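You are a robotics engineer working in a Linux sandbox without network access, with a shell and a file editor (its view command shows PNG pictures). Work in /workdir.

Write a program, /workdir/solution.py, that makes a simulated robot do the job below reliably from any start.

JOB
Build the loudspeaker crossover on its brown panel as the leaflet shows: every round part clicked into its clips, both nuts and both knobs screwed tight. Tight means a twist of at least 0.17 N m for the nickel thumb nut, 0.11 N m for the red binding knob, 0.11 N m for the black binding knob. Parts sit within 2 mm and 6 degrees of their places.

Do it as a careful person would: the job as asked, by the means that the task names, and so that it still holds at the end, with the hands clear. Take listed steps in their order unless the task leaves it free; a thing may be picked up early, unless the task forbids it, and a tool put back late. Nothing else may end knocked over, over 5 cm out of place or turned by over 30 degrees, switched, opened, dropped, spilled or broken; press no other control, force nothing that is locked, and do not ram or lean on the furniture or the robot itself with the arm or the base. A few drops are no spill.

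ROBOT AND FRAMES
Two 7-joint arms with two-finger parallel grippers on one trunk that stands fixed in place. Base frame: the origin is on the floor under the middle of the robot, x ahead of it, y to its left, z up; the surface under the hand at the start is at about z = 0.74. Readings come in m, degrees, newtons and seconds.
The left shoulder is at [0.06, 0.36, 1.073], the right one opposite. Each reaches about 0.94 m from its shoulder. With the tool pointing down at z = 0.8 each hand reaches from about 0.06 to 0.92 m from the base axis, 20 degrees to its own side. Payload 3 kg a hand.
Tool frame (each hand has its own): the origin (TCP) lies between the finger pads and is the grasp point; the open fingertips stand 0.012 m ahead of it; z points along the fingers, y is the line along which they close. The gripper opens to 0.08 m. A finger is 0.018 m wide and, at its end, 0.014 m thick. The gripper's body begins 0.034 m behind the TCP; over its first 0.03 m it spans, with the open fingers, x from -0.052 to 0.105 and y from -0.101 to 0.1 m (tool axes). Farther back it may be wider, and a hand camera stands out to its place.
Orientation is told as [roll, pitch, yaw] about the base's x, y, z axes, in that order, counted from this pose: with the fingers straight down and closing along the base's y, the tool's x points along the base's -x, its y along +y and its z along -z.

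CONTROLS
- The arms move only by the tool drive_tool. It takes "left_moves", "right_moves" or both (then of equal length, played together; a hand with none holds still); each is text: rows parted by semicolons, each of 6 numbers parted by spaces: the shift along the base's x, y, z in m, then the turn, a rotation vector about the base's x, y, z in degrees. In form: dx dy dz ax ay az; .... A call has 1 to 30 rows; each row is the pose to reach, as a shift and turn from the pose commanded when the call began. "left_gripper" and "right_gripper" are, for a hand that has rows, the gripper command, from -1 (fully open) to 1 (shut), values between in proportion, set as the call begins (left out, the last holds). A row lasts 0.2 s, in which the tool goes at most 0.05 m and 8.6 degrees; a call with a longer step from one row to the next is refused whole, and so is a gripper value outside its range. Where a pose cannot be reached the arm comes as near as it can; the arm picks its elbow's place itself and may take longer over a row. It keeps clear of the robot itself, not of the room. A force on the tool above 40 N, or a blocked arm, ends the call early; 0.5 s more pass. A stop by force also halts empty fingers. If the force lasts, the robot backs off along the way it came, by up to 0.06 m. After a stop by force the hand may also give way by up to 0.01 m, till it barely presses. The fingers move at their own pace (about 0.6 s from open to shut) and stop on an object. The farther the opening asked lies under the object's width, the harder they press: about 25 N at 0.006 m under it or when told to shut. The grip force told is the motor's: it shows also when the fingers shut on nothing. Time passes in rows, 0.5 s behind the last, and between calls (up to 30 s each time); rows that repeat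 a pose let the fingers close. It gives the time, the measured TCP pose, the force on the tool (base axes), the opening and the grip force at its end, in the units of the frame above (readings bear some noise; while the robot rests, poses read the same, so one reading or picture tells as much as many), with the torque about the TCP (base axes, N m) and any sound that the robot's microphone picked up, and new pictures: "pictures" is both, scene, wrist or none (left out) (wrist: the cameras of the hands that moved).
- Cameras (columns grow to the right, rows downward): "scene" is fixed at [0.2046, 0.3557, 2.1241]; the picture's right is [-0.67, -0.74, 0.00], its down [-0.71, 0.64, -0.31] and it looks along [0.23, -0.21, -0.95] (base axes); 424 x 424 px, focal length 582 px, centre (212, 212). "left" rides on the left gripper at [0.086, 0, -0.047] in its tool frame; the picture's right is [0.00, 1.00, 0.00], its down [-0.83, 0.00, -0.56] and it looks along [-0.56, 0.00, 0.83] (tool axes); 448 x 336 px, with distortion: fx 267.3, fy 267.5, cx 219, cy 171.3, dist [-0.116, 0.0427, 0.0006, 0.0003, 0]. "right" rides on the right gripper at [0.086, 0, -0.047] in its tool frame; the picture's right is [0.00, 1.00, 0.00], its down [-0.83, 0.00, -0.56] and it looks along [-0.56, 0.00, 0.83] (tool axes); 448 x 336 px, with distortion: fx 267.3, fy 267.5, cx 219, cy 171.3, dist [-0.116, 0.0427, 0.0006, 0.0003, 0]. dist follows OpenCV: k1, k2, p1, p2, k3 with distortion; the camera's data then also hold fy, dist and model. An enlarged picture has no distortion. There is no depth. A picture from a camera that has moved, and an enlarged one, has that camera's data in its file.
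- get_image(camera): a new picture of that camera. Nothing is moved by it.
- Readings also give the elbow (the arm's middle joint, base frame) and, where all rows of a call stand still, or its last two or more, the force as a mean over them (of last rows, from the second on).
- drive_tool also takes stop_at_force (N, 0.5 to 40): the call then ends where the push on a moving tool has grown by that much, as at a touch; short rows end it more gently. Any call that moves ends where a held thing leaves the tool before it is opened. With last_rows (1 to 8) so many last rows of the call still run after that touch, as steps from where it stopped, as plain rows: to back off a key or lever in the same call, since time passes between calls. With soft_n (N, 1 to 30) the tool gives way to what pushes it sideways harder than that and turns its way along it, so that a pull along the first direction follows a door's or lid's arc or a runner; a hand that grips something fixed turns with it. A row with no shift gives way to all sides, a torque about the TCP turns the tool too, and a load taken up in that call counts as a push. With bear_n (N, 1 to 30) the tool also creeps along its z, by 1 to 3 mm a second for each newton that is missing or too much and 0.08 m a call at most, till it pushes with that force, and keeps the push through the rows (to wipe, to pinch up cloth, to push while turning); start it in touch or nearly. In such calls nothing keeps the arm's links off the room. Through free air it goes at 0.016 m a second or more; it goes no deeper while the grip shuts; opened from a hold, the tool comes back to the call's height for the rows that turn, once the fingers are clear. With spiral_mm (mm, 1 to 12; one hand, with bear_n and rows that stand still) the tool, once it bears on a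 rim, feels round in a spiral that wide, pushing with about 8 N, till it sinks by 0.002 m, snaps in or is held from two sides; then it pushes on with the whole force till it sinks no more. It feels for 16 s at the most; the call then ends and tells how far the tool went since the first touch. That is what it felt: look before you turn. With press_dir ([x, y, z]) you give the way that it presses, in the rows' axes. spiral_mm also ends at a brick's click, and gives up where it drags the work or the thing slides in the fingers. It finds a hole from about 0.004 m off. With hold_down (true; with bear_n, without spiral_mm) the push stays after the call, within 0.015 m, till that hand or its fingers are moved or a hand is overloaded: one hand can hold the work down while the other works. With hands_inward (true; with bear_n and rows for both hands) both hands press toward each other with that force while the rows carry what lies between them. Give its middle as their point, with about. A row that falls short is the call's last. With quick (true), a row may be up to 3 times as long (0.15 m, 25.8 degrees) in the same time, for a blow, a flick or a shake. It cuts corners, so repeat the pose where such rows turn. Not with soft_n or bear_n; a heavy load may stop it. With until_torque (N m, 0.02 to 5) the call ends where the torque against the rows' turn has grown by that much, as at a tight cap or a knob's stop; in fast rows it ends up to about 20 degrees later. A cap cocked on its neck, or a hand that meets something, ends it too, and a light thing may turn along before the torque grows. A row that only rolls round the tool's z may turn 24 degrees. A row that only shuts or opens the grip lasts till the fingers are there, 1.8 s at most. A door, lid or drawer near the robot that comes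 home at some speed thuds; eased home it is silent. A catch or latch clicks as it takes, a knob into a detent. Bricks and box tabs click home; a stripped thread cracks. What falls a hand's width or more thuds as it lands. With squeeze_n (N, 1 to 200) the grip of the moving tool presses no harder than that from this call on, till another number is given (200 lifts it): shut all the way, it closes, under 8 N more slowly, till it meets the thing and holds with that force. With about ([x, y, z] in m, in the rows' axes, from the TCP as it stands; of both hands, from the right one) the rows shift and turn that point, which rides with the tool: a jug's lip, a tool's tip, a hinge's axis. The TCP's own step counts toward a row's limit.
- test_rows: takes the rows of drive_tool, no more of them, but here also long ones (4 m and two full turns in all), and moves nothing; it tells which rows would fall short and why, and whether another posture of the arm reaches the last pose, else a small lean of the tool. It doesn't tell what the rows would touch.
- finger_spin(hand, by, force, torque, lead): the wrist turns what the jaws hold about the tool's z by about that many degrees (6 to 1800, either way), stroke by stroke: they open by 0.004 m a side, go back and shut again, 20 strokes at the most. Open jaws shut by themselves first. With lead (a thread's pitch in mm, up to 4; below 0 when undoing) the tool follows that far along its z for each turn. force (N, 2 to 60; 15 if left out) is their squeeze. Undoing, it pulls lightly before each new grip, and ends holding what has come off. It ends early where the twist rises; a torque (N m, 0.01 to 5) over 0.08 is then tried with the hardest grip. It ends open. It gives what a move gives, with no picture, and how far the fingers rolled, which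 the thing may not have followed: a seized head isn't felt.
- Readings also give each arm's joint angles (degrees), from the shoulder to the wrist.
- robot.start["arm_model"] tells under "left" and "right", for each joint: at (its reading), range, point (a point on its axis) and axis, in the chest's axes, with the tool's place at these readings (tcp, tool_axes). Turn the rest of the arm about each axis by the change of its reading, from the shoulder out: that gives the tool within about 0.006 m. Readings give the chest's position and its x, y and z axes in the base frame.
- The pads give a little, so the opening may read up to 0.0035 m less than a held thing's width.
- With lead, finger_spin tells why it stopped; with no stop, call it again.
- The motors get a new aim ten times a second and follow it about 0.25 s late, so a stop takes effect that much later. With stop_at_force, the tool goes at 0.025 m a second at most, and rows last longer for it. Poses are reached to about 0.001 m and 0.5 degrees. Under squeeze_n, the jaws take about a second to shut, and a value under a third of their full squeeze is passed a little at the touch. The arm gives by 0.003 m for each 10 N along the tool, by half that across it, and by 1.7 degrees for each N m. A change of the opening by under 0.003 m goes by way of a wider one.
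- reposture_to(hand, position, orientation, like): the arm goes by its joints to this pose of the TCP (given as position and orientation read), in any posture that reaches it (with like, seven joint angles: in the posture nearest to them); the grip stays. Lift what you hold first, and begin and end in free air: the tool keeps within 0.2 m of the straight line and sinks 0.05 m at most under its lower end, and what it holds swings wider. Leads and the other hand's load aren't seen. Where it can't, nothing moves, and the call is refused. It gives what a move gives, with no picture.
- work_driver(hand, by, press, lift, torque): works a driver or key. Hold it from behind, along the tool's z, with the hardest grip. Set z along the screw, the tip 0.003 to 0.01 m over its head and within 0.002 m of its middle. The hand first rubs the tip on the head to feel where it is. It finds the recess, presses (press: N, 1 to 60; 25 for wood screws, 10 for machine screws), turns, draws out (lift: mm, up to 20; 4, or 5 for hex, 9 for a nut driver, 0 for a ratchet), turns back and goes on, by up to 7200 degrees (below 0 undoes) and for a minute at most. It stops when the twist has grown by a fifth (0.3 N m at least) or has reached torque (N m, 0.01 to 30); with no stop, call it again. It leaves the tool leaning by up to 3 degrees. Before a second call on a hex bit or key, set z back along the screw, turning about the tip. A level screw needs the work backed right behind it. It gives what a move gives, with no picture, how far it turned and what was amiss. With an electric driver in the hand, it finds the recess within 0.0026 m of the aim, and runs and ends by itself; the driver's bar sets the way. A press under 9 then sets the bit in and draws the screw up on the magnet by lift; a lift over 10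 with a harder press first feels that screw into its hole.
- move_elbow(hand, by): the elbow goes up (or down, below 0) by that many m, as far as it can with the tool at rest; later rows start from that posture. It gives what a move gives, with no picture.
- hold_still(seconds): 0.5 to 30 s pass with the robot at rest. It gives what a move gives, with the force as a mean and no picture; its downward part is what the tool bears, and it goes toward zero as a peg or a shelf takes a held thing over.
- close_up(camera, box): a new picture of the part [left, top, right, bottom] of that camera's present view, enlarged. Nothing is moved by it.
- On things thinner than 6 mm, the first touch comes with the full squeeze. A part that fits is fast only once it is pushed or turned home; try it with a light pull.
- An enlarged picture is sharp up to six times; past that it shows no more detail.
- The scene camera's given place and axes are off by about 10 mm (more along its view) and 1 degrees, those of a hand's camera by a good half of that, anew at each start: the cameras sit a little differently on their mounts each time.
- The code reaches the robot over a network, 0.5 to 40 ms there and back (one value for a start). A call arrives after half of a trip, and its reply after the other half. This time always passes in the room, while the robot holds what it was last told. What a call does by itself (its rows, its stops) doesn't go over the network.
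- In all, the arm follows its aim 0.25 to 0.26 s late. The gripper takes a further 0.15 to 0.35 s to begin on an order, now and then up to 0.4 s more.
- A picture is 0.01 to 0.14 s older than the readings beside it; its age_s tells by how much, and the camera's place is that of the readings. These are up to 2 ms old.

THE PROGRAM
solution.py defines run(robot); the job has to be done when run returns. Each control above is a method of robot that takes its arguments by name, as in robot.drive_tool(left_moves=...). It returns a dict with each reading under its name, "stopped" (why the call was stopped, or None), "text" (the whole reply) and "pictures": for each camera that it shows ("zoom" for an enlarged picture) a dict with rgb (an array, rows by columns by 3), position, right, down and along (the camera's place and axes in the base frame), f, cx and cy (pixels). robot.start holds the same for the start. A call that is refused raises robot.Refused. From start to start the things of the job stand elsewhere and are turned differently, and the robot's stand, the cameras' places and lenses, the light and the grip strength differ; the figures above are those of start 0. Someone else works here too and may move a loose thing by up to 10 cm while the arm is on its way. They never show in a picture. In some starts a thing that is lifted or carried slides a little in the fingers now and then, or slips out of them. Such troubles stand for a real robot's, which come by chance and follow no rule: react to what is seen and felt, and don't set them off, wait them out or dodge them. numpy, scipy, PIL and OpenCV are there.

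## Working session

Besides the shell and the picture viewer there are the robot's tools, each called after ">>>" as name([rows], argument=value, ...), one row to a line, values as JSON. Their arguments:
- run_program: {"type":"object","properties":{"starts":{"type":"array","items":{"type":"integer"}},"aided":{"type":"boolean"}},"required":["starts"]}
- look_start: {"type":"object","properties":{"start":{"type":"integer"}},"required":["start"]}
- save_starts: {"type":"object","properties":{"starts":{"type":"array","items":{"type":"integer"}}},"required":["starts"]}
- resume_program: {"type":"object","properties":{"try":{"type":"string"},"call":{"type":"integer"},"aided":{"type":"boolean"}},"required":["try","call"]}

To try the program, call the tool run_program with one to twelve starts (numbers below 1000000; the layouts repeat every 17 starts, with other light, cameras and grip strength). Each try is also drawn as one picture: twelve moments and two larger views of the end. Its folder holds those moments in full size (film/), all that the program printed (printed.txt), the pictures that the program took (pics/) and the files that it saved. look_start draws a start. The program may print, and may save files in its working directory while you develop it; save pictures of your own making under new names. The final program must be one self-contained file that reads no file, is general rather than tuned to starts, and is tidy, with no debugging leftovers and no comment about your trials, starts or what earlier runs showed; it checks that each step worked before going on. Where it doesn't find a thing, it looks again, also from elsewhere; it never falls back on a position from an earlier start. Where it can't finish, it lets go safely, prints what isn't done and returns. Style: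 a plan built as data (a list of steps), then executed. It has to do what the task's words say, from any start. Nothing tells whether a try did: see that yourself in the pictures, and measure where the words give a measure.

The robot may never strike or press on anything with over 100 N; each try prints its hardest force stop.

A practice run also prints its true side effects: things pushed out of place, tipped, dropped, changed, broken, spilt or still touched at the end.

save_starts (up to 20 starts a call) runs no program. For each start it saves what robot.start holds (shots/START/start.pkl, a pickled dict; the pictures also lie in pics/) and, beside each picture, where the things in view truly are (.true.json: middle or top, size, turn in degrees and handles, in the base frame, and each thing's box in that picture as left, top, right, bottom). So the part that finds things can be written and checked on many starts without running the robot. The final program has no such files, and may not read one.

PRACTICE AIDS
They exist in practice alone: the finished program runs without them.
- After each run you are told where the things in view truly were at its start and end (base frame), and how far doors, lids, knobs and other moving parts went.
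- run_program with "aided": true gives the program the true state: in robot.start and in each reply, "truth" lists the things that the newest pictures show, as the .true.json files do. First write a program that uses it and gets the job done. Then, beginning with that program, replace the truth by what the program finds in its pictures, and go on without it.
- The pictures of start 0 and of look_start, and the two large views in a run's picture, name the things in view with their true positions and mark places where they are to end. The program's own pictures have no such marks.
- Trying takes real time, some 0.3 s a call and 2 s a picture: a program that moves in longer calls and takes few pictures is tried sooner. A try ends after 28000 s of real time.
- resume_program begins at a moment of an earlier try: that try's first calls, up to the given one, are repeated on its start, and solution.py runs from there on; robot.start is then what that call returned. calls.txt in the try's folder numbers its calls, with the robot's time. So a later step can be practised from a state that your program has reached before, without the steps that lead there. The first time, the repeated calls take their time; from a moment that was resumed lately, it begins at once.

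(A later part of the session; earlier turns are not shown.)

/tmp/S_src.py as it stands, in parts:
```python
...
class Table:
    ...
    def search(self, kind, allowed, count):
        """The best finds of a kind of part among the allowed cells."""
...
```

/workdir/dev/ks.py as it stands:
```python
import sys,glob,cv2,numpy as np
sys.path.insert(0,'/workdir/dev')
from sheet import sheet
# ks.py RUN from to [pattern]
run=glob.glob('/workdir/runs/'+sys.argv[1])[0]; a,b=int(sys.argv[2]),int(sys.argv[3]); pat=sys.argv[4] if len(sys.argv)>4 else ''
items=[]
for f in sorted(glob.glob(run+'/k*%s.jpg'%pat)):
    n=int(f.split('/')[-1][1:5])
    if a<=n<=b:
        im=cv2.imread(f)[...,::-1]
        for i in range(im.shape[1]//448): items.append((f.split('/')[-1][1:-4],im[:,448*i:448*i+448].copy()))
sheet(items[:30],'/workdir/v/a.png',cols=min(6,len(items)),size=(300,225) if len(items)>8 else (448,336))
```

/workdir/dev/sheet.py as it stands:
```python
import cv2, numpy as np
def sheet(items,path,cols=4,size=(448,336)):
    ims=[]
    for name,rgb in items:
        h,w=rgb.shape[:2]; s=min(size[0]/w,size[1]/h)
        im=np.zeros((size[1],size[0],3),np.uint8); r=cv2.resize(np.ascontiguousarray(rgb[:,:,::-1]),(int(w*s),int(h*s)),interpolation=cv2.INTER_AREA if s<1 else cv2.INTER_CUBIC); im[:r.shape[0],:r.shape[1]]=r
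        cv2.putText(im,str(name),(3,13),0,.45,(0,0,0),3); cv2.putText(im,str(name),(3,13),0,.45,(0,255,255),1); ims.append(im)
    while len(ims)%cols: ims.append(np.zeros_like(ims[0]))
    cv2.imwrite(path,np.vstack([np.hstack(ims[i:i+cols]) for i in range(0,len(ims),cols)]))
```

View /workdir/v/a.png

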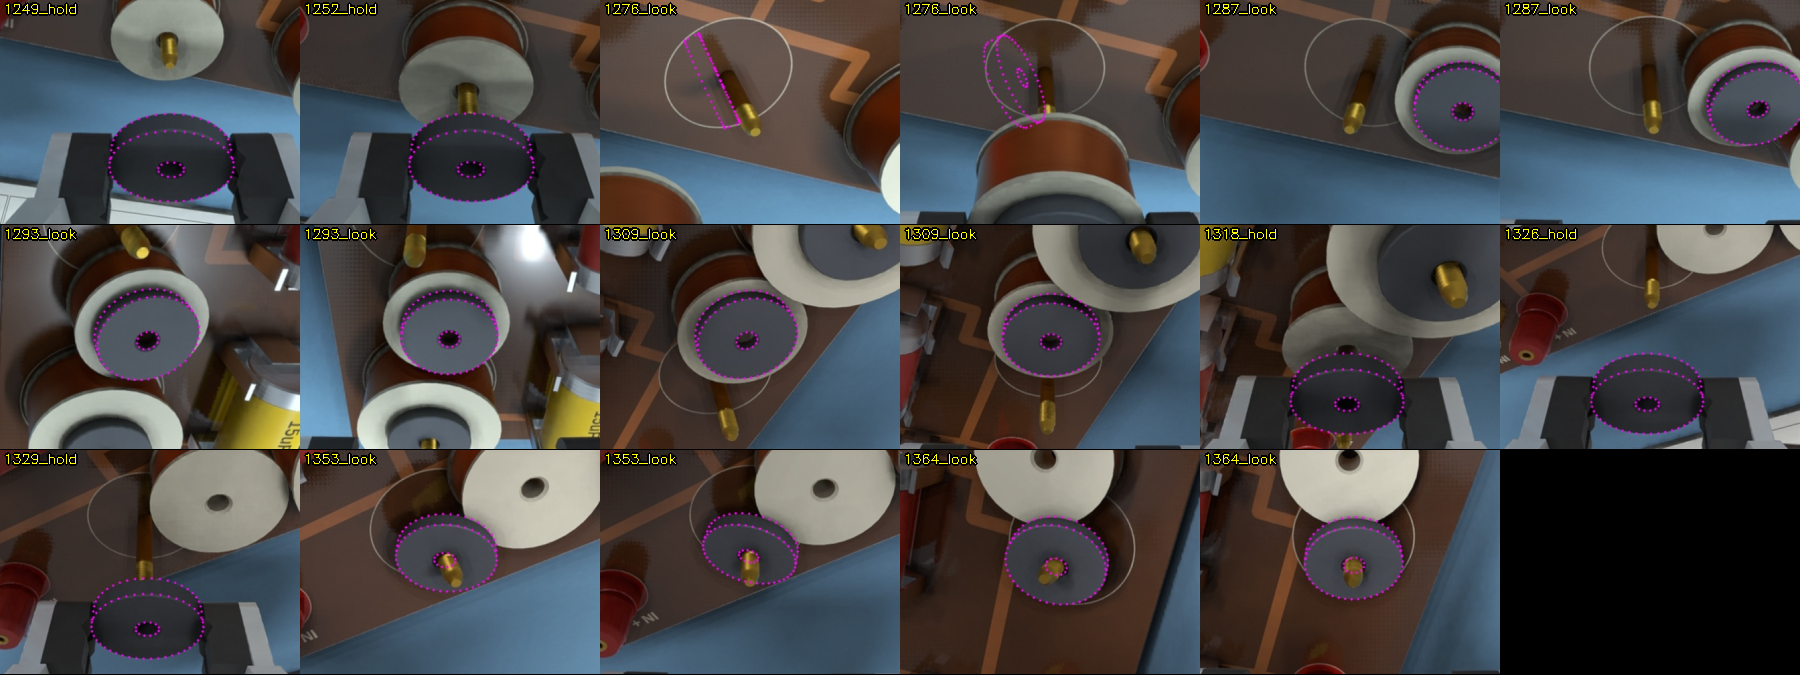

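```bash
cd /workdir; python3 - <<'E'
import re,glob
for d in sorted(glob.glob('runs/02[36]_start*')):
    try: L=[l for l in open(d+'/moves.txt') if not l.startswith(' ')]
    except: continue
    for i,l in enumerate(L):
        m=re.search(r"_gripper': ([-0-9.e]+)",l)
        if not m or i==0 or i+1>=len(L): continue
        W=lambda l:float(l.split('->')[1].split(']')[3].split()[1])*1000
        Z=lambda l:float(l.split('->')[1].split(']')[0].split(',')[2])*1000
        F=lambda l:float(l.split('->')[1].split(']')[2].split(',')[2])
        ask=(1-float(m.group(1)))*40
        if 29<W(L[i-1])<33 and 36<ask<41 and Z(l)<800: print(d[5:],l.split()[0],'ask %.1f w %.1f -> %.1f -> %.1f'%(ask,W(L[i-1]),W(l),W(L[i+1])),'z %.1f %.1f'%(Z(L[i-1]),Z(l)),'F',F(L[i-1]),F(l),'STOP' if 'stopped' in L[i+1] else '')
E
grep -E "^(1268|1269|1270) " runs/026_start67/moves.txt | cut -c1-330
```

```text
023_start34 1513 ask 37.6 w 30.1 -> 37.2 -> 37.2 z 752.4 752.4 F 1.0 0.7 
023_start34 1549 ask 37.6 w 30.1 -> 37.2 -> 37.2 z 752.7 752.7 F -0.4 0.5 
023_start34 1584 ask 37.6 w 30.1 -> 37.1 -> 37.1 z 752.5 752.6 F 0.8 0.1 
023_start34 1620 ask 38.0 w 30.5 -> 38.3 -> 38.3 z 752.8 752.8 F -0.2 0.2 
023_start34 1802 ask 38.3 w 30.8 -> 37.8 -> 38.1 z 792.8 792.5 F 3.1 2.2 
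023_start34 1857 ask 37.6 w 30.1 -> 37.2 -> 37.2 z 788.2 787.0 F 2.6 0.6 
023_start38 1555 ask 37.9 w 30.4 -> 37.2 -> 37.3 z 792.5 792.5 F 2.9 3.8 
023_start38 1606 ask 38.4 w 30.9 -> 40.6 -> 36.1 z 786.3 784.7 F 3.1 0.6 STOP
023_start41 1293 ask 38.3 w 30.8 -> 38.3 -> 38.3 z 792.4 792.4 F 3.1 2.7 
023_start41 1350 ask 38.8 w 31.3 -> 40.2 -> 37.2 z 786.4 785.5 F 3.5 -0.3 STOP
023_start48 1248 ask 38.4 w 30.9 -> 38.7 -> 38.7 z 792.1 792.1 F 2.5 3.5 
023_start48 1300 ask 38.2 w 30.7 -> 38.7 -> 38.7 z 786.3 786.6 F 2.7 4.5 
023_start49 1176 ask 37.5 w 30.0 -> 37.2 -> 37.2 z 795.2 793.2 F 3.4 -0.6 
023_start49 1231 ask 38.6 w 31.1 -> 40.5 -> 37.2 z 786.3 785.2 F 3.7 -0.4 STOP
026_start52 1276 ask 38.2 w 30.7 -> 38.4 -> 38.8 z 792.7 792.2 F 3.4 5.3 
026_start52 1327 ask 38.0 w 30.5 -> 38.3 -> 38.3 z 786.4 786.5 F 3.5 0.5 
026_start54 1158 ask 38.1 w 30.6 -> 38.3 -> 38.3 z 792.2 792.3 F 2.6 4.6 
026_start54 1210 ask 38.3 w 30.8 -> 37.8 -> 37.8 z 786.5 786.5 F 3.0 3.1 
026_start56 1234 ask 38.2 w 30.7 -> 38.9 -> 38.9 z 792.2 792.2 F 3.1 -0.3 
026_start56 1289 ask 38.0 w 30.5 -> 40.4 -> 37.5 z 786.2 784.7 F 3.6 1.2 STOP
026_start57 1196 ask 38.2 w 30.7 -> 37.6 -> 37.6 z 792.3 792.2 F 2.4 2.6 
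026_start57 1254 ask 38.5 w 31.0 -> 38.0 -> 38.0 z 786.2 786.2 F 2.3 1.9 
026_start61 1158 ask 38.0 w 30.5 -> 40.4 -> 40.5 z 792.1 792.2 F 3.1 1.6 
026_start61 1211 ask 38.2 w 30.7 -> 38.6 -> 38.6 z 786.2 786.3 F 3.6 4.3 
026_start67 1215 ask 38.1 w 30.6 -> 37.7 -> 37.7 z 792.2 792.4 F 2.3 2.4 
026_start67 1269 ask 38.0 w 30.5 -> 41.3 -> 41.3 z 786.2 784.7 F 2.5 -0.3 
026_start67 1346 ask 37.5 w 30.0 -> 37.4 -> 37.1 z 786.2 786.1 F 2.5 4.2 
026_start70 1264 ask 38.2 w 30.7 -> 38.6 -> 38.7 z 792.5 792.3 F 3.0 4.3 
026_start70 1317 ask 38.1 w 30.6 -> 37.7 -> 37.7 z 786.4 786.4 F -0.9 0.3 
026_start80 1244 ask 37.9 w 30.4 -> 37.5 -> 37.5 z 792.4 792.5 F 2.3 1.2 
026_start80 1297 ask 38.1 w 30.6 -> 40.6 -> 38.0 z 786.4 784.6 F 3.0 -0.5 STOP
026_start80 1729 ask 38.6 w 31.1 -> 38.2 -> 38.2 z 766.9 767.0 F 0.2 0.2 
026_start80 2404 ask 38.5 w 31.0 -> 38.1 -> 38.1 z 769.8 769.8 F 1.2 -0.8 
026_start80 2418 ask 38.9 w 31.4 -> 39.3 -> 39.3 z 766.8 766.6 F 1.3 0.1 
1268 1264.7 r 3 [-0.0004  0.0002  0.002   0.      0.      0.    ] {} -> [0.6076, -0.0028, 0.7862] [0.0, 0.0, 15.2] [0.1, 2.9, 2.5] 0.03 0.0305 26.5 [51.7, 44.1, -19.9, 101.2, 22.4, 38.6, 4.1] [0.254, -0.159, 1.2448] None []
1269 1266.2 r 1 [0. 0. 0. 0. 0. 0.] {'right_gripper': 0.050000000000000044} -> [0.6073, -0.0031, 0.7847] [0.0, 0.1, 15.2] [-0.3, 0.1, -0.3] -0.02 0.0413 17.5 [51.7, 44.3, -19.8, 101.2, 22.4, 38.5, 4.1] [0.2539, -0.1607, 1.2451] None []
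1270 1267.3 r 3 [0.0001 0.     0.035  0.     0.     0.    ] {} -> [0.6076, -0.0035, 0.8197] [0.0, 0.1, 15.2] [0.6, -0.3, -0.2] 0.02 0.0413 17.1 [52.6, 40.2, -21.1, 102.3, 20.6, 41.3, 5.1] [0.242, -0.1689, 1.2659] None []
```

```bash
cd /workdir; m(){ grep -B6 -A2 -E "^$2 " runs/$1/moves.txt | sed -e 's/\[[-0-9., ]*\] \[[-0-9., ]*\] \(None\|stopped\)/\1/' | cut -c1-260; grep -B3 "^$2/" runs/$1/log.txt | head -4 | cut -c1-200; echo; }; m 026_start80 1244; m 026_start56 798; m 026_start61 752; m 026_start80 1518
```

```text
    press [-0.   0.1  2.6] [-0.2 -0.2  2.1] [-0.04, -0.01, -0.01] 0.0304 []
1241 1229.8 l 4 [ 0.     -0.     -0.0016  0.      0.     -0.    ] {} -> [0.6536, 0.2278, 0.7924] [0.0, 1.2, -30.1] [-1.5, 0.1, 4.6] -0.01 0.0304 28.0 None []
    press [-0.   0.1  2.6] [-1.1  0.6  4.8] [-0.05, -0.03, -0.01] 0.0304 []
1242 1231.2 l 4 [ 0.      0.     -0.0008  0.      0.      0.    ] {} -> [0.6536, 0.2278, 0.7923] [0.0, 1.1, -30.1] [-1.9, 1.0, 7.7] 0.01 0.0304 27.8 None []
    press [-0.   0.1  2.5] [-3.   0.9  7.2] [-0.05, -0.01, 0.01] 0.0304 []
1243 1232.3 l 3 [-0.0004  0.0001  0.0022  0.      0.      0.    ] {} -> [0.6535, 0.2279, 0.7924] [0.0, 1.1, -30.1] [3.2, -0.8, 2.3] 0.01 0.0304 28.2 None []
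1244 1233.2 l 1 [0. 0. 0. 0. 0. 0.] {'left_gripper': 0.05249999999999999} -> [0.6527, 0.2277, 0.7925] [0.0, 1.5, -30.0] [0.4, 0.4, 1.2] 0.0 0.0375 0.1 stopped in row 1 (left hand): the force on the tool passed its limit a []
1245 1234.3 l 3 [ 0.0008 -0.0005  0.035   0.      0.      0.    ] {} -> [0.6531, 0.2274, 0.8267] [0.0, 1.4, -30.1] [-0.4, 0.0, -1.5] 0.02 0.0375 0.1 None []
1246 1235.2 l 2 [-0.0206 -0.0394  0.036  -0.0309 -0.0532 -0.0007] {'left_gripper': 0.050000000000000044} -> [0.6321, 0.1873, 0.8633] [0.1, 1.4, -30.0] [-0.6, 0.3, -0.8] -0.04 0.0375 0.1 None []
1223/1211 hold 0.69 [-1.5 -0.1  8.6] skew -0.2 was [-1.6  0.3  9. ] w 0.0304 TRUE err [ 0.8 -0.3 -0. ] tilt 1
1226/1213 hold 0.69 [-1.9  0.1  9.2] skew 1.3 was [-1.5 -0.1  8.6] w 0.0304 TRUE err [ 0.5 -0.5 -0.3] tilt 1
1242/1231 slip [-0.   0.1  0.5] [-2.96  0.72  7.2 ]
1244/1233    stop: stopped in row 1 (left hand): the force on the tool passed its limit at 40 N (the readings are from after the stop); the commanded pose is now the mea

    press [0.5 0.2 2.3] [-1.  -0.5  5.4] [0.03, 0.04, 0.02] 0.0187 []
795 691.2 r 4 [ 0.      0.     -0.0006  0.      0.      0.    ] {} -> [0.6629, -0.0201, 0.7674] [0.1, -0.9, 14.8] [-0.3, -0.5, 4.4] 0.03 0.0187 28.2 None []
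    press [0.6 0.3 2.3] [-0.4 -0.1  5.6] [0.04, 0.01, 0.03] 0.0187 []
796 692.5 r 4 [ 0.      0.     -0.0006  0.      0.      0.    ] {} -> [0.6629, -0.0202, 0.7673] [0.2, -1.0, 14.8] [-0.7, 0.0, 6.3] -0.03 0.0187 27.7 None []
    press [0.6 0.2 2.2] [0.1 0.8 6.5] [0.03, 0.01, -0.03] 0.0187 []
797 693.6 r 3 [0.     0.0001 0.0019 0.     0.     0.    ] {} -> [0.6625, -0.0204, 0.7674] [0.1, -0.9, 14.8] [1.6, -0.2, 3.0] 0.0 0.0187 28.1 None []
798 694.6 r 1 [0. 0. 0. 0. 0. 0.] {'right_gripper': 0.345} -> [0.6611, -0.0205, 0.7664] [0.0, -0.9, 15.2] [-0.4, 0.8, 1.2] -0.02 0.0262 0.1 stopped in row 1 (right hand): the force on the tool passed its limit  []
799 695.7 r 3 [-0.0005 -0.0001  0.035   0.      0.      0.    ] {} -> [0.6611, -0.0206, 0.8007] [0.0, -0.9, 15.2] [0.7, -0.4, 0.1] 0.01 0.033 0.0 None []
800 696.7 r 2 [-0.011   0.0435  0.0314 -0.0652  0.2433 -0.3995] {'right_gripper': 0.35} -> [0.6508, 0.0228, 0.833] [0.0, -0.8, 15.1] [0.6, -1.1, -0.6] -0.02 0.0258 0.2 None []
776/669 hold 0.73 [-0.7 -0.3  9.2] skew -0.5 was [-2.2  0.1 10. ] w 0.0187 TRUE err [ 0.1 -0.5  0.3] tilt 3
779/671 hold 0.73 [-0.8  0.1  9.1] skew -0.6 was [-0.7 -0.3  9.2] w 0.0187 TRUE err [ 0.3  0.3 -0.2] tilt 1
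796/692 slip [0.6 0.2 0.2] [-0.04  0.69  6.46]
798/695    stop: stopped in row 1 (right hand): the force on the tool passed its limit at 40 N (the readings are from after the stop); the commanded pose is now the me

    press [ 0.5 -0.1  1.8] [-0.9  0.9  3.2] [-0.01, 0.06, -0.04] 0.0189 []
749 673.6 r 4 [ 0.      0.     -0.0013  0.      0.      0.    ] {} -> [0.6154, -0.0705, 0.7682] [0.1, -0.8, 14.8] [0.0, 0.4, 5.0] -0.02 0.0189 27.7 None []
    press [ 0.6 -0.   1.9] [0.1 0.3 4.8] [-0.01, 0.01, -0.02] 0.0189 []
750 674.9 r 4 [ 0.      0.     -0.0008  0.      0.      0.    ] {} -> [0.6155, -0.0705, 0.7682] [0.1, -0.8, 14.8] [-2.1, 0.5, 7.7] -0.01 0.0189 28.1 None []
    press [ 0.7 -0.   1.9] [-2.   1.1  7.6] [-0.04, 0.08, -0.01] 0.0189 []
751 676.1 r 3 [-0.0003  0.0002  0.0023  0.      0.      0.    ] {} -> [0.615, -0.0707, 0.7682] [0.1, -0.8, 14.8] [1.8, 1.2, 2.1] 0.0 0.0189 27.9 None []
752 677.1 r 1 [0. 0. 0. 0. 0. 0.] {'right_gripper': 0.33999999999999997} -> [0.615, -0.0713, 0.7664] [-0.1, -0.5, 14.7] [-1.1, -0.6, 0.3] -0.04 0.0302 1.0 stopped in row 1 (right hand): the force on the tool passed its limit  []
753 678.2 r 3 [-0.0003 -0.      0.035   0.      0.      0.    ] {} -> [0.6147, -0.0708, 0.8006] [-0.1, -0.5, 14.7] [1.2, -0.1, 0.2] 0.0 0.03 0.1 None []
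754 679.7 r 2 [ 0.0107 -0.0434  0.0326  0.149  -0.1739  0.001 ] {'right_gripper': 0.35} -> [0.6254, -0.1147, 0.8339] [0.0, -1.0, 14.7] [-0.5, -0.4, 0.4] -0.02 0.0262 0.0 None []
732/653 hold 0.72 [-0.9 -0.7 10.4] skew -0.7 was [-0.7 -0.4 10.4] w 0.0189 TRUE err [-0.1 -0.2 -0.4] tilt 0
735/656 hold 0.71 [-1.1 -0.5 10.3] skew -0.7 was [-0.9 -0.7 10.4] w 0.0189 TRUE err [ 0.5 -0.7  0.2] tilt 0
750/675 slip [ 0.7 -0.  -0.1] [-2.17  0.95  7.89]
752/677    stop: stopped in row 1 (right hand): the force on the tool passed its limit at 40 N (the readings are from after the stop); the commanded pose is now the me

1512 1551.0 r 1 [-0.      0.0142 -0.0087  0.0208  0.2676 -1.8999] {'stop_at_force': 8, 'right_gripper': 0.050000000000000044} -> [0.4541, -0.0548, 0.7885] [11.9, -29.6, 83.9] [0.0, 0.5, -0.4] -0.02 0.0379 0.0 None []
1513 1552.1 r 2 [-0.0018  0.0052 -0.0102 -0.     -0.      0.    ] {} -> [0.4531, -0.0502, 0.7789] [11.8, -29.7, 84.0] [-0.5, -0.2, -0.4] -0.01 0.0379 0.1 None []
1514 1553.6 r 5 [-0.0019  0.0045 -0.0077  0.      0.      0.    ] {'stop_at_force': 5} -> [0.4513, -0.0451, 0.7718] [11.8, -29.7, 83.9] [-0.2, 0.4, -0.3] 0.01 0.0379 0.3 None []
1515 1555.1 r 5 [-0.0014  0.0041 -0.0077  0.      0.      0.    ] {'stop_at_force': 5} -> [0.4494, -0.0413, 0.7632] [11.8, -29.7, 83.9] [0.5, 0.1, 0.2] 0.0 0.0379 0.1 None []
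1516 1555.9 r 1 [-0.0002  0.0011 -0.0013  0.      0.      0.    ] {'stop_at_force': 5} -> [0.4494, -0.0394, 0.7617] [11.9, -29.7, 83.9] [-0.3, -0.4, -0.1] 0.03 0.0379 0.1 None []
1517 1557.0 r 1 [0. 0. 0. 0. 0. 0.] {'squeeze_n': 30, 'right_gripper': 1.0} -> [0.4494, -0.0394, 0.7616] [11.9, -29.7, 83.9] [-0.3, 0.4, -0.1] 0.02 0.0229 27.9 None []
1518 1558.4 r 3 [ 0.001  -0.0031  0.0115  0.      0.      0.    ] {'stop_at_force': 10} -> [0.4531, -0.0428, 0.7776] [11.4, -30.0, 84.0] [0.4, -1.3, 2.1] -0.02 0.0 21.8 stopped in row 3 (right hand): the force on the tool passed its limit  []
1519 1559.9 r 5 [0.   0.   0.02 0.   0.   0.  ] {'stop_at_force': 6} -> [0.4528, -0.042, 0.7968] [11.4, -30.0, 84.1] [-0.2, -0.4, 0.0] -0.01 0.0 21.6 None []
1520 1560.6 r 1 [0. 0. 0. 0. 0. 0.] {'right_gripper': 1.0} -> [0.4528, -0.0421, 0.7965] [11.4, -30.0, 84.1] [-0.2, 0.6, 0.7] -0.01 0.0 22.1 None []
1504/1541 grasp right cost 22.1 [ 0.4485 -0.0477  0.7617] [30. 10. -0.] 89.0 held [-2.7  0.  11. ]
1511/1547 look nickel thumb nut 0.64 moved [ 0.8  4.2 -1.5] [-0.   -1.   -0.03] TRUE err [-0.4  0.2  0.1] tilt 90
1516/1556 down False [-0.4 -0.1  0.8] [-0.3 -0.4 -0.1]
1518/1558    stop: stopped in row 3 (right hand): the force on the tool passed its limit at 40 N (the readings are from after the stop); the commanded pose is now the me
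```

```bash
cd /workdir; m(){ grep -B$3 -A$4 -E "^$2 " runs/$1/moves.txt | sed -e 's/\[[-0-9., ]*\] \[[-0-9., ]*\] \(None\|stopped\)/\1/' | cut -c1-230; grep -B5 "^$2/" runs/$1/log.txt | head -6 | cut -c1-200; echo; }; m 026_start70 569 14 3; m 026_start52 606 14 3;  m 026_start52 628 10 3
```

```text
562 476.4 l 4 [ 0.0009  0.     -0.003   0.     -0.     -0.    ] {} -> [0.4983, 0.1262, 0.7838] [-0.1, -0.3, -89.7] [0.6, -0.1, -1.6] -0.01 0.0233 23.9 None []
    press [ 0.5  0.3 14. ] [ 0.2 -0.5  0.1] [0.0, 0.0, -0.01] 0.0233 []
563 477.8 l 4 [-0.0004 -0.     -0.003   0.     -0.     -0.    ] {} -> [0.4983, 0.1262, 0.7799] [-0.1, -0.3, -89.7] [-0.3, -0.3, -1.9] -0.01 0.0233 24.5 None []
    press [ 0.5  0.3 10.1] [-0.2 -0.2 -0.1] [-0.01, 0.0, -0.01] 0.0233 []
564 479.1 l 4 [-0.0004 -0.     -0.003   0.     -0.     -0.    ] {} -> [0.4978, 0.1264, 0.7773] [0.0, -0.4, -89.8] [0.9, -2.2, 0.0] -0.09 0.0233 23.6 None []
    press [-0.   0.5  7.5] [ 0.6 -2.9  0.4] [-0.05, -0.01, -0.09] 0.0233 []
565 480.4 l 4 [ 0.0001 -0.0006 -0.003   0.      0.      0.    ] {} -> [0.4981, 0.1256, 0.7763] [0.0, -0.3, -89.7] [0.1, -1.6, 3.7] -0.01 0.0233 24.3 None ['heard: snap']
    press [ 0.3 -0.3  6.5] [-0.3 -2.1  5.3] [0.05, 0.02, -0.01] 0.0233 ['snap']
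566 481.7 l 4 [-0.0001 -0.0005 -0.003   0.      0.      0.    ] {} -> [0.4981, 0.1256, 0.7763] [0.0, -0.3, -89.7] [-4.3, 2.2, 12.9] 0.0 0.0233 23.8 None []
    press [ 0.3 -0.3  6.5] [-4.2  1.3 14.2] [0.04, 0.07, 0.0] 0.0233 ['snap']
567 483.1 l 4 [-0.0008  0.0003 -0.003   0.      0.      0.    ] {} -> [0.4981, 0.1258, 0.7759] [0.2, -0.4, -89.7] [-2.7, 2.2, 19.2] 0.0 0.0233 24.4 None []
    press [ 0.3 -0.1  6.1] [-3.   2.6 19.4] [0.02, 0.04, 0.0] 0.0233 ['snap']
568 484.4 l 4 [-0.0006  0.0005 -0.003   0.      0.      0.    ] {} -> [0.4981, 0.1253, 0.774] [0.3, -0.4, -89.7] [-2.2, 1.1, 20.3] 0.04 0.0231 24.2 None []
    press [ 0.3 -0.6  4.2] [-1.2  1.9 21.9] [0.02, 0.02, 0.04] 0.0231 ['snap']
569 485.8 l 4 [-0.0003  0.0005 -0.0023  0.      0.      0.    ] {} -> [0.4978, 0.1252, 0.7725] [0.3, -0.5, -89.6] [0.9, -1.3, -0.6] 0.01 0.0231 24.5 stopped in row 4 (left hand): the force on the tool passed its limit a []
570 486.5 l 1 [0. 0. 0. 0. 0. 0.] {'left_gripper': 1.0} -> [0.4978, 0.1252, 0.7725] [0.3, -0.5, -89.6] [-0.3, -0.9, -1.0] 0.01 0.0231 24.0 None []
571 487.9 l 1 [0. 0. 0. 0. 0. 0.] {'left_gripper': 0.2350000000000001} -> [0.4978, 0.1252, 0.7725] [0.3, -0.5, -89.6] [0.2, 0.3, -0.1] 0.01 0.0302 0.0 None []
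572 489.0 l 3 [-0.0002  0.0003  0.035   0.      0.      0.    ] {} -> [0.4977, 0.1265, 0.8074] [0.4, -0.5, -89.6] [0.8, 0.3, -0.1] -0.01 0.0302 0.0 None []
540/458 hold 0.82 [-0.2  0.4  5.3] skew -0.6 was [-0.4  0.   5.4] w 0.0233 TRUE err [-0.2 -0.1  0.2] tilt 0
548/463 track 89 [0.2 0.2 0.  1. ] 
549/463 hold 0.83 [0.1 0.2 4.8] skew -0.2 was [-0.2  0.4  5.3] w 0.0233 TRUE err [0.7 0.2 0.1] tilt 1
552/466 hold 0.83 [-0.1  0.3  4.8] skew -0.2 was [0.1 0.2 4.8] w 0.0233 TRUE err [0.2 0.2 0.8] tilt 0
565/480    drive_tool ['heard: snap'] snap
569/486    stop: stopped in row 4 (left hand): the force on the tool passed its limit at 40 N (the readings are from after the stop); the commanded pose is now the mea

599 510.1 l 4 [-0.     -0.0003 -0.003  -0.      0.      0.    ] {} -> [0.4981, 0.176, 0.7832] [0.3, 0.3, -90.2] [-0.2, -0.9, -1.0] -0.01 0.0236 20.7 None []
    press [ 0.1  0.2 16.1] [ 0.4 -0.  -0.3] [0.01, -0.02, -0.01] 0.0236 []
600 511.4 l 4 [-0.    -0.    -0.003 -0.     0.     0.   ] {} -> [0.4981, 0.1763, 0.7803] [0.3, 0.3, -90.2] [-0.6, -0.1, -1.6] 0.0 0.0236 21.0 None []
    press [ 0.1  0.5 13.2] [-0.2  0.  -0.3] [-0.01, 0.0, 0.0] 0.0236 []
601 512.7 l 4 [-0.     -0.0004 -0.003  -0.      0.      0.    ] {} -> [0.4977, 0.1756, 0.7766] [0.3, 0.3, -90.2] [-0.5, 0.2, -1.4] 0.01 0.0236 20.7 None []
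    press [-0.3 -0.2  9.5] [ 0.5 -0.2 -0.2] [-0.01, 0.01, 0.01] 0.0236 []
602 514.1 l 4 [ 0.     0.    -0.003 -0.     0.     0.   ] {} -> [0.4984, 0.1752, 0.7738] [0.3, 0.3, -90.2] [0.1, 0.5, -1.7] -0.03 0.0236 21.1 None []
    press [ 0.4 -0.6  6.7] [ 0.  -0.1 -0.2] [0.02, 0.01, -0.03] 0.0236 []
603 515.4 l 4 [-0.0003  0.0004 -0.003  -0.      0.      0.    ] {} -> [0.4982, 0.1756, 0.7736] [0.3, 0.3, -90.2] [-2.1, 1.5, 6.1] -0.04 0.0236 20.8 None ['heard: snap']
    press [ 0.2 -0.2  6.5] [-2.7  2.   7.2] [0.0, 0.04, -0.04] 0.0236 ['snap']
604 516.7 l 4 [-0.0006  0.0004 -0.003   0.      0.      0.    ] {} -> [0.4982, 0.1756, 0.7735] [0.4, 0.3, -90.2] [-1.9, 3.5, 12.6] -0.02 0.0236 20.7 None []
    press [ 0.2 -0.2  6.4] [-2.4  3.4 13.6] [0.03, 0.1, -0.02] 0.0236 ['snap']
605 518.0 l 4 [-0.0005  0.0007 -0.003   0.      0.      0.    ] {} -> [0.4982, 0.1756, 0.7734] [0.4, 0.2, -90.3] [-2.0, 0.5, 19.4] -0.01 0.0236 20.9 None []
    press [ 0.2 -0.2  6.3] [-1.7  0.6 19.8] [-0.03, 0.01, -0.01] 0.0236 ['snap']
606 519.2 l 4 [ 0.      0.     -0.0029  0.      0.      0.    ] {} -> [0.4983, 0.1758, 0.7716] [0.4, 0.2, -90.4] [-0.4, -0.4, 1.1] 0.05 0.0236 21.7 stopped in row 4 (left hand): the force on the tool passed its limit a []
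607 519.9 l 1 [0. 0. 0. 0. 0. 0.] {'left_gripper': 1.0} -> [0.4983, 0.1758, 0.7716] [0.4, 0.2, -90.4] [-0.7, -0.1, -0.7] -0.02 0.023 21.2 None []
608 521.2 l 1 [0. 0. 0. 0. 0. 0.] {'left_gripper': 0.23750000000000004} -> [0.4983, 0.1758, 0.7716] [0.4, 0.2, -90.4] [-1.2, 0.7, 1.1] 0.01 0.0303 0.0 None []
609 522.4 l 3 [-0.0003 -0.0001  0.035   0.      0.      0.    ] {} -> [0.4982, 0.1765, 0.8059] [0.4, 0.2, -90.4] [0.0, -0.1, 0.0] -0.01 0.0303 0.0 None []
582/496 hold 0.66 [-0.4 -0.3  2.2] skew 0.2 was [-0.3 -0.   2.9] w 0.0236 TRUE err [-0.1 -0.9  0.3] tilt 0
589/500 track 75 [-0.2  0.2  0.  -0.1] 
590/500 hold 0.78 [-0.2 -0.5  2.1] skew 0.1 was [-0.4 -0.3  2.2] w 0.0236 TRUE err [ 0.  -0.7  0.4] tilt 0
593/503 hold 0.77 [ 0.1 -0.3  2.1] skew 0.1 was [-0.2 -0.5  2.1] w 0.0236 TRUE err [-0.4 -0.4  0.5] tilt 0
603/515    drive_tool ['heard: snap'] snap
606/519    stop: stopped in row 4 (left hand): the force on the tool passed its limit at 40 N (the readings are from after the stop); the commanded pose is now the mea

623 536.8 l 3 [0. 0. 0. 0. 0. 0.] {} -> [0.4974, 0.1762, 0.7743] [0.1, -0.1, -90.3] [0.2, -0.6, 0.3] 0.01 0.0233 20.7 None []
    press [-0.3  0.3  6.5] [0. 0. 0.] [0.01, 0.0, 0.01] 0.0233 ['snap']
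624 538.1 l 4 [ 0.    -0.    -0.003  0.     0.     0.   ] {} -> [0.4974, 0.1762, 0.7743] [0.0, -0.1, -90.3] [-1.6, -0.3, 6.1] 0.06 0.0233 21.3 None []
    press [-0.3  0.3  6.5] [-1.7  0.6  5.2] [-0.02, 0.03, 0.06] 0.0233 ['snap']
625 539.5 l 4 [ 0.     0.    -0.003  0.     0.     0.   ] {} -> [0.4974, 0.1762, 0.7743] [0.1, -0.1, -90.3] [-4.3, 2.3, 16.0] 0.03 0.0233 20.9 None []
    press [-0.3  0.3  6.5] [-4.4  2.4 15.1] [-0.01, 0.13, 0.03] 0.0233 ['snap']
626 540.8 l 4 [-0.0008  0.0004 -0.003   0.      0.      0.    ] {} -> [0.4974, 0.1762, 0.7743] [0.3, -0.1, -90.3] [-4.8, 1.7, 23.5] 0.04 0.0233 21.1 None []
    press [-0.3  0.3  6.5] [-5.2  1.8 22.3] [0.07, 0.1, 0.04] 0.0233 ['snap']
627 542.1 l 4 [-0.001   0.0003 -0.0022  0.      0.      0.    ] {} -> [0.4974, 0.1761, 0.7739] [0.4, -0.1, -90.3] [-5.3, 3.0, 27.4] 0.03 0.0231 20.5 None []
    press [-0.3  0.2  6.1] [-4.8  3.6 26.4] [0.0, 0.05, 0.03] 0.0231 ['snap']
628 543.3 l 4 [-0.0009  0.0007 -0.0009  0.      0.      0.    ] {} -> [0.4975, 0.1762, 0.7717] [0.5, -0.2, -90.3] [1.1, -0.5, 1.0] -0.01 0.0236 20.1 stopped in row 4 (left hand): the force on the tool passed its limit a []
629 544.1 l 1 [0. 0. 0. 0. 0. 0.] {'left_gripper': 1.0} -> [0.4975, 0.1762, 0.7717] [0.5, -0.2, -90.3] [0.9, -0.5, -0.1] -0.02 0.0233 21.3 None []
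630 545.2 l 1 [0. 0. 0. 0. 0. 0.] {'left_gripper': 0.22999999999999998} -> [0.4975, 0.1761, 0.7717] [0.5, -0.2, -90.3] [-0.2, -0.1, 0.9] 0.0 0.0312 0.1 None []
631 546.3 l 3 [-0.0003  0.0001  0.035   0.      0.      0.    ] {} -> [0.4975, 0.1763, 0.8055] [0.5, -0.2, -90.3] [-0.6, -0.3, 0.0] -0.01 0.0312 0.0 None []
606/519    stop: stopped in row 4 (left hand): the force on the tool passed its limit at 40 N (the readings are from after the stop); the commanded pose is now the mea
606/519 TROUBLE the left arm was stopped while it pressed
609/522 grasp left cost 1.4 [0.498  0.1759 0.7725] [ 0. -0.  0.] -90.0 held [-0.  0.  3.]
615/527 look iron-cored coil 0.77 moved [0.1 0.2 1.9] [0.01 1.   0.02] TRUE err [0.1 0.1 0.5] tilt 0
621/535 down False [ 0.2 -0.7  0.4] [-0.9  0.3  0.6]
628/543    stop: stopped in row 4 (left hand): the force on the tool passed its limit at 40 N (the readings are from after the stop); the commanded pose is now the mea
```

```bash
cd /workdir; awk '/STEP nickel thumb nut \(50/{f=1} f{print}' runs/026_start80/log.txt | cut -c1-210 | head -64; python3 dev/ks.py 026_start80 1440 1760
```

```text
1447/1469 STEP nickel thumb nut (50, 8)
1447/1469 grasp right cost 59.4 [ 0.6229 -0.2302  0.757 ] [-18.  -9.   0.] -75.0 held [ 5.8 -0.   7.7]
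1449/1474 unwind [-18.1 -42.5  -8.9 164.9  -7.2  57.4 -20.8] [ 17.7   3.4   0.4 132.3  -0.4  44.6  18.5] [ 0.5502 -0.1995  0.9598]
1456/1482 look nickel thumb nut 0.71 moved [-0.9 -0.5 -0.3] [-0.03 -0.02 -1.  ] TRUE err [-0.2 -0.8  0.5] tilt 180
1461/1490 down False [-0.2  0.3  0.4] [-0.7  0.2 -0.3]
1465/1493 hold 0.67 [ 8.6 -0.1  7.3] skew 149.3 was [ 6.  -0.   7.6] w 0.0229 TRUE err [-1.2  2.5 -0.3] tilt 180
1465/1493 rest 33.3 [ 0.4482 -0.0292  0.7532] [-40.   0.   0.] 90.0
1471/1502 hold 0.71 [ 9.6 -0.3  7. ] skew 145.7 was [ 8.6 -0.1  7.3] w 0.0229 TRUE err [ 0.6 -2.1  2.5] tilt 120
1473/1506    stop: stopped in row 6 (right hand): the force on the tool changed by as much as was asked; the commanded pose now lies on the row's line, as far along as t
1475/1508 grasp right cost 20.5 [ 0.4493 -0.0479  0.7623] [30.  9. -0.] 87.0 held [-2.7  0.   9.5]
1481/1515 elbow [0.2471, -0.2921, 1.3329] [10.7, 23.8, 21.6, 136.6, 60.5, 25.5, -113.1] None
1483/1516 look nickel thumb nut 0.73 moved [ -0.1 -13.3  -7.6] [ 0.01 -0.01 -1.  ] TRUE err [ 0.1 -0.1  0.8] tilt 180
1491/1526 down False [0.4 0.  0.5] [-0.3  0.3 -1.1]
1495/1530 hold 0.81 [5.  0.  7.6] skew 149.5 was [5.1 0.  7.3] w 0.023 TRUE err [ 0.2 -0.7 -0.3] tilt 180
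1495/1530 rest 26.0 [ 0.4483 -0.0315  0.7547] [-45.   0.   0.] 90.0
1500/1535 hold 0.75 [ 5.7 -0.2  7.6] skew 148.7 was [5.  0.  7.6] w 0.023 TRUE err [ 0.2 -0.2  1.5] tilt 105
1502/1539    stop: stopped in row 6 (right hand): the force on the tool changed by as much as was asked; the commanded pose now lies on the row's line, as far along as t
1504/1541 grasp right cost 22.1 [ 0.4485 -0.0477  0.7617] [30. 10. -0.] 89.0 held [-2.7  0.  11. ]
1511/1547 look nickel thumb nut 0.64 moved [ 0.8  4.2 -1.5] [-0.   -1.   -0.03] TRUE err [-0.4  0.2  0.1] tilt 90
1516/1556 down False [-0.4 -0.1  0.8] [-0.3 -0.4 -0.1]
1518/1558    stop: stopped in row 3 (right hand): the force on the tool passed its limit at 40 N (the readings are from after the stop); the commanded pose is now the me
1518/1558 TROUBLE the nickel thumb nut has slipped in the fingers
1539/1571 search nickel thumb nut [ 0.4512 -0.0384  0.74  ] (array([ 0.329 , -0.2346,  0.7773]), array([-0.9612, -0.0338, -0.2739]), 0.5418884801864624)
1539/1571 grasp left cost 34.7 [ 0.3251 -0.2348  0.7819] [  0. -10.   0.] -178.0 held [3.1 0.  5.2]
1542/1591 unwind [-23.3 -43.   -4.2 165.5  -3.2  57.4 -24.9] [ 17.1   3.2   1.  132.4  -0.1  44.5  18.1] [0.5498 0.1998 0.9598]
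1549/1597 look nickel thumb nut 0.5 moved [ 6.8 -5.5  0.7] [ 0.9  -0.   -0.43] TRUE err [-102.2 -203.1   26. ] tilt 90
1557/1605    drive_tool ['left hand out of reach, approached as far as the arm can: row 2 (row 2: the arm would meet the other arm; short by 0.04 m and 0.0 degrees)'] None
1569/1611 search nickel thumb nut [ 0.329  -0.2346  0.7773] []
1569/1611 TROUBLE the nickel thumb nut is not where it was seen
1683/1674 tray 8795 [0.036 0.25 ] 0
1683/1674 found 1 of 1 [('nickel th', np.float64(0.58))]
1683/1674 grasp left cost 90.1 [0.726  0.4073 0.7755] [-34. -19.   0.] -92.0 held [ 4.2 -0.  12.8]
1686/1706 unwind [-53.1 -46.   26.6 163.4  21.8  61.3 -45.1] [ 13.7   3.2   4.4 132.5  -0.2  44.3  18.4] [0.55   0.1999 0.9597]
1688/1709 elbow [0.292, 0.4415, 1.2912] [-23.2, 33.6, 10.1, 115.3, 61.7, 37.7, -160.3] None
1693/1714 look nickel thumb nut 0.6 moved [ 1.8 -2.7 -5.6] [ 0.    0.3  -0.95] TRUE err [ 77.4 174.1 -34.3] tilt 0
1693/1714 grasp left cost 100.8 [0.7328 0.3991 0.7679] [-17.  12.   0.] -108.0 held [ 5.2 -0.   9. ]
1699/1723 look nickel thumb nut 0.62 moved [-0.6  3.2  3. ] [-0.07  0.63 -0.77] TRUE err [ 76.7 177.3 -31.3] tilt 0
1699/1723 grasp left cost 98.6 [0.7266 0.4118 0.7696] [  5. -12.   0.] -68.0 held [-8.9 -0.   9.1]
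1705/1732 look nickel thumb nut 0.6 moved [-0.2  1.8  1.6] [-0.07  0.84 -0.54] TRUE err [ 76.6 179.1 -29.7] tilt 0
1711/1741 down False [ 0.  -0.6  0.3] [-0.6 -0.2 -0.9]
1714/1745 TROUBLE the fingers shut to 3 mm, not on the nickel thumb nut
1715/1746 grasp left cost 90.7 [0.7283 0.4111 0.7726] [21. -4.  0.] -78.0 held [-8.8 -0.   8. ]
1721/1752 look nickel thumb nut 0.6 moved [12.4 -2.4 -1.8] [-0.03  0.95 -0.32] TRUE err [ 88.1 176.5 -31.6] tilt 0
1727/1761 down False [-0.3  0.3  0.5] [ 0.6 -0.3  1. ]
1730/1765 TROUBLE the fingers shut to 31 mm, not on the nickel thumb nut
1789/1803 unwind [-149.    70.2  126.   160.6  -50.2   82.1   15.6] [ 14.3   3.2   3.8 132.4  -0.3  44.5  18.2] [ 0.5498 -0.2004  0.9603]
1844/1830 tray 8966 [0.048 0.25 ] 0
1844/1830 found 1 of 1 [('nickel th', np.float64(0.61))]
1844/1830 grasp right cost 108.6 [ 0.6606 -0.1517  0.7624] [ 7. 39. -0.] -9.0 held [-4.7  0.   9.5]
1852/1861 look nickel thumb nut 0.67 moved [-1.1  0.3  0.3] [ 0.01 -0.01 -1.  ] TRUE err [ 219.  -114.     0.4] tilt 90
1856/1870    stop: stopped in row 5 (right hand): the force on the tool changed by as much as was asked; the commanded pose now lies on the row's line, as far along as t
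1856/1870 down True [-0.1 -0.4 -6.1] [-0.3  0.6  0.5]
1856/1870 TROUBLE the fingers met something beside the nickel thumb nut
1857/1871 grasp right cost 108.6 [ 0.6573 -0.151   0.7628] [ -5. -30.   0.] -10.0 held [5.5 0.  8.8]
1864/1877 look nickel thumb nut 0.5 moved [ 0.1 -0.3  0.5] [-0.02  0.04 -1.  ] TRUE err [ 219.  -114.3    0.8] tilt 90
1883/1889 search nickel thumb nut [ 0.657  -0.151   0.7524] (array([ 0.5329, -0.1783,  0.7521]), array([-0.9637, -0.001 , -0.2671]), np.float64(0.5561280250549316))
1883/1889 TROUBLE the nickel thumb nut is not where it was seen
1884/1905 grasp right cost 55.0 [ 0.53   -0.1802  0.7626] [10.  0. -0.] 3.0 held [-3.   0.  10.7]
1891/1911 look nickel thumb nut 0.54 moved [-5.4  0.1 -1.1] [0.84 0.01 0.55] TRUE err [  89.5 -141.2   -1. ] tilt 90
1891/1911 grasp right cost 38.3 [ 0.5302 -0.1798  0.764 ] [ 8.  1. -0.] -174.0 held [-2.6 -0.  13.2]
1898/1920 look nickel thumb nut 0.44 moved [14.2  0.6 13.5] [ 0.77 -0.01 -0.64] TRUE err [ 103.6 -140.6   12.5] tilt 90
1918/1934 search nickel thumb nut [ 0.5275 -0.1782  0.751 ] (array([ 0.6169, -0.2369,  0.7806]), array([ 0.0123,  0.9748, -0.2227]), np.float64(0.5300113010406494))
1918/1934 TROUBLE the nickel thumb nut is not where it was seen
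1919/1948 grasp left cost 27.4 [ 0.617  -0.2308  0.7844] [-35.   0.   0.] -91.0 held [-2.8 -0.   6.7]
```

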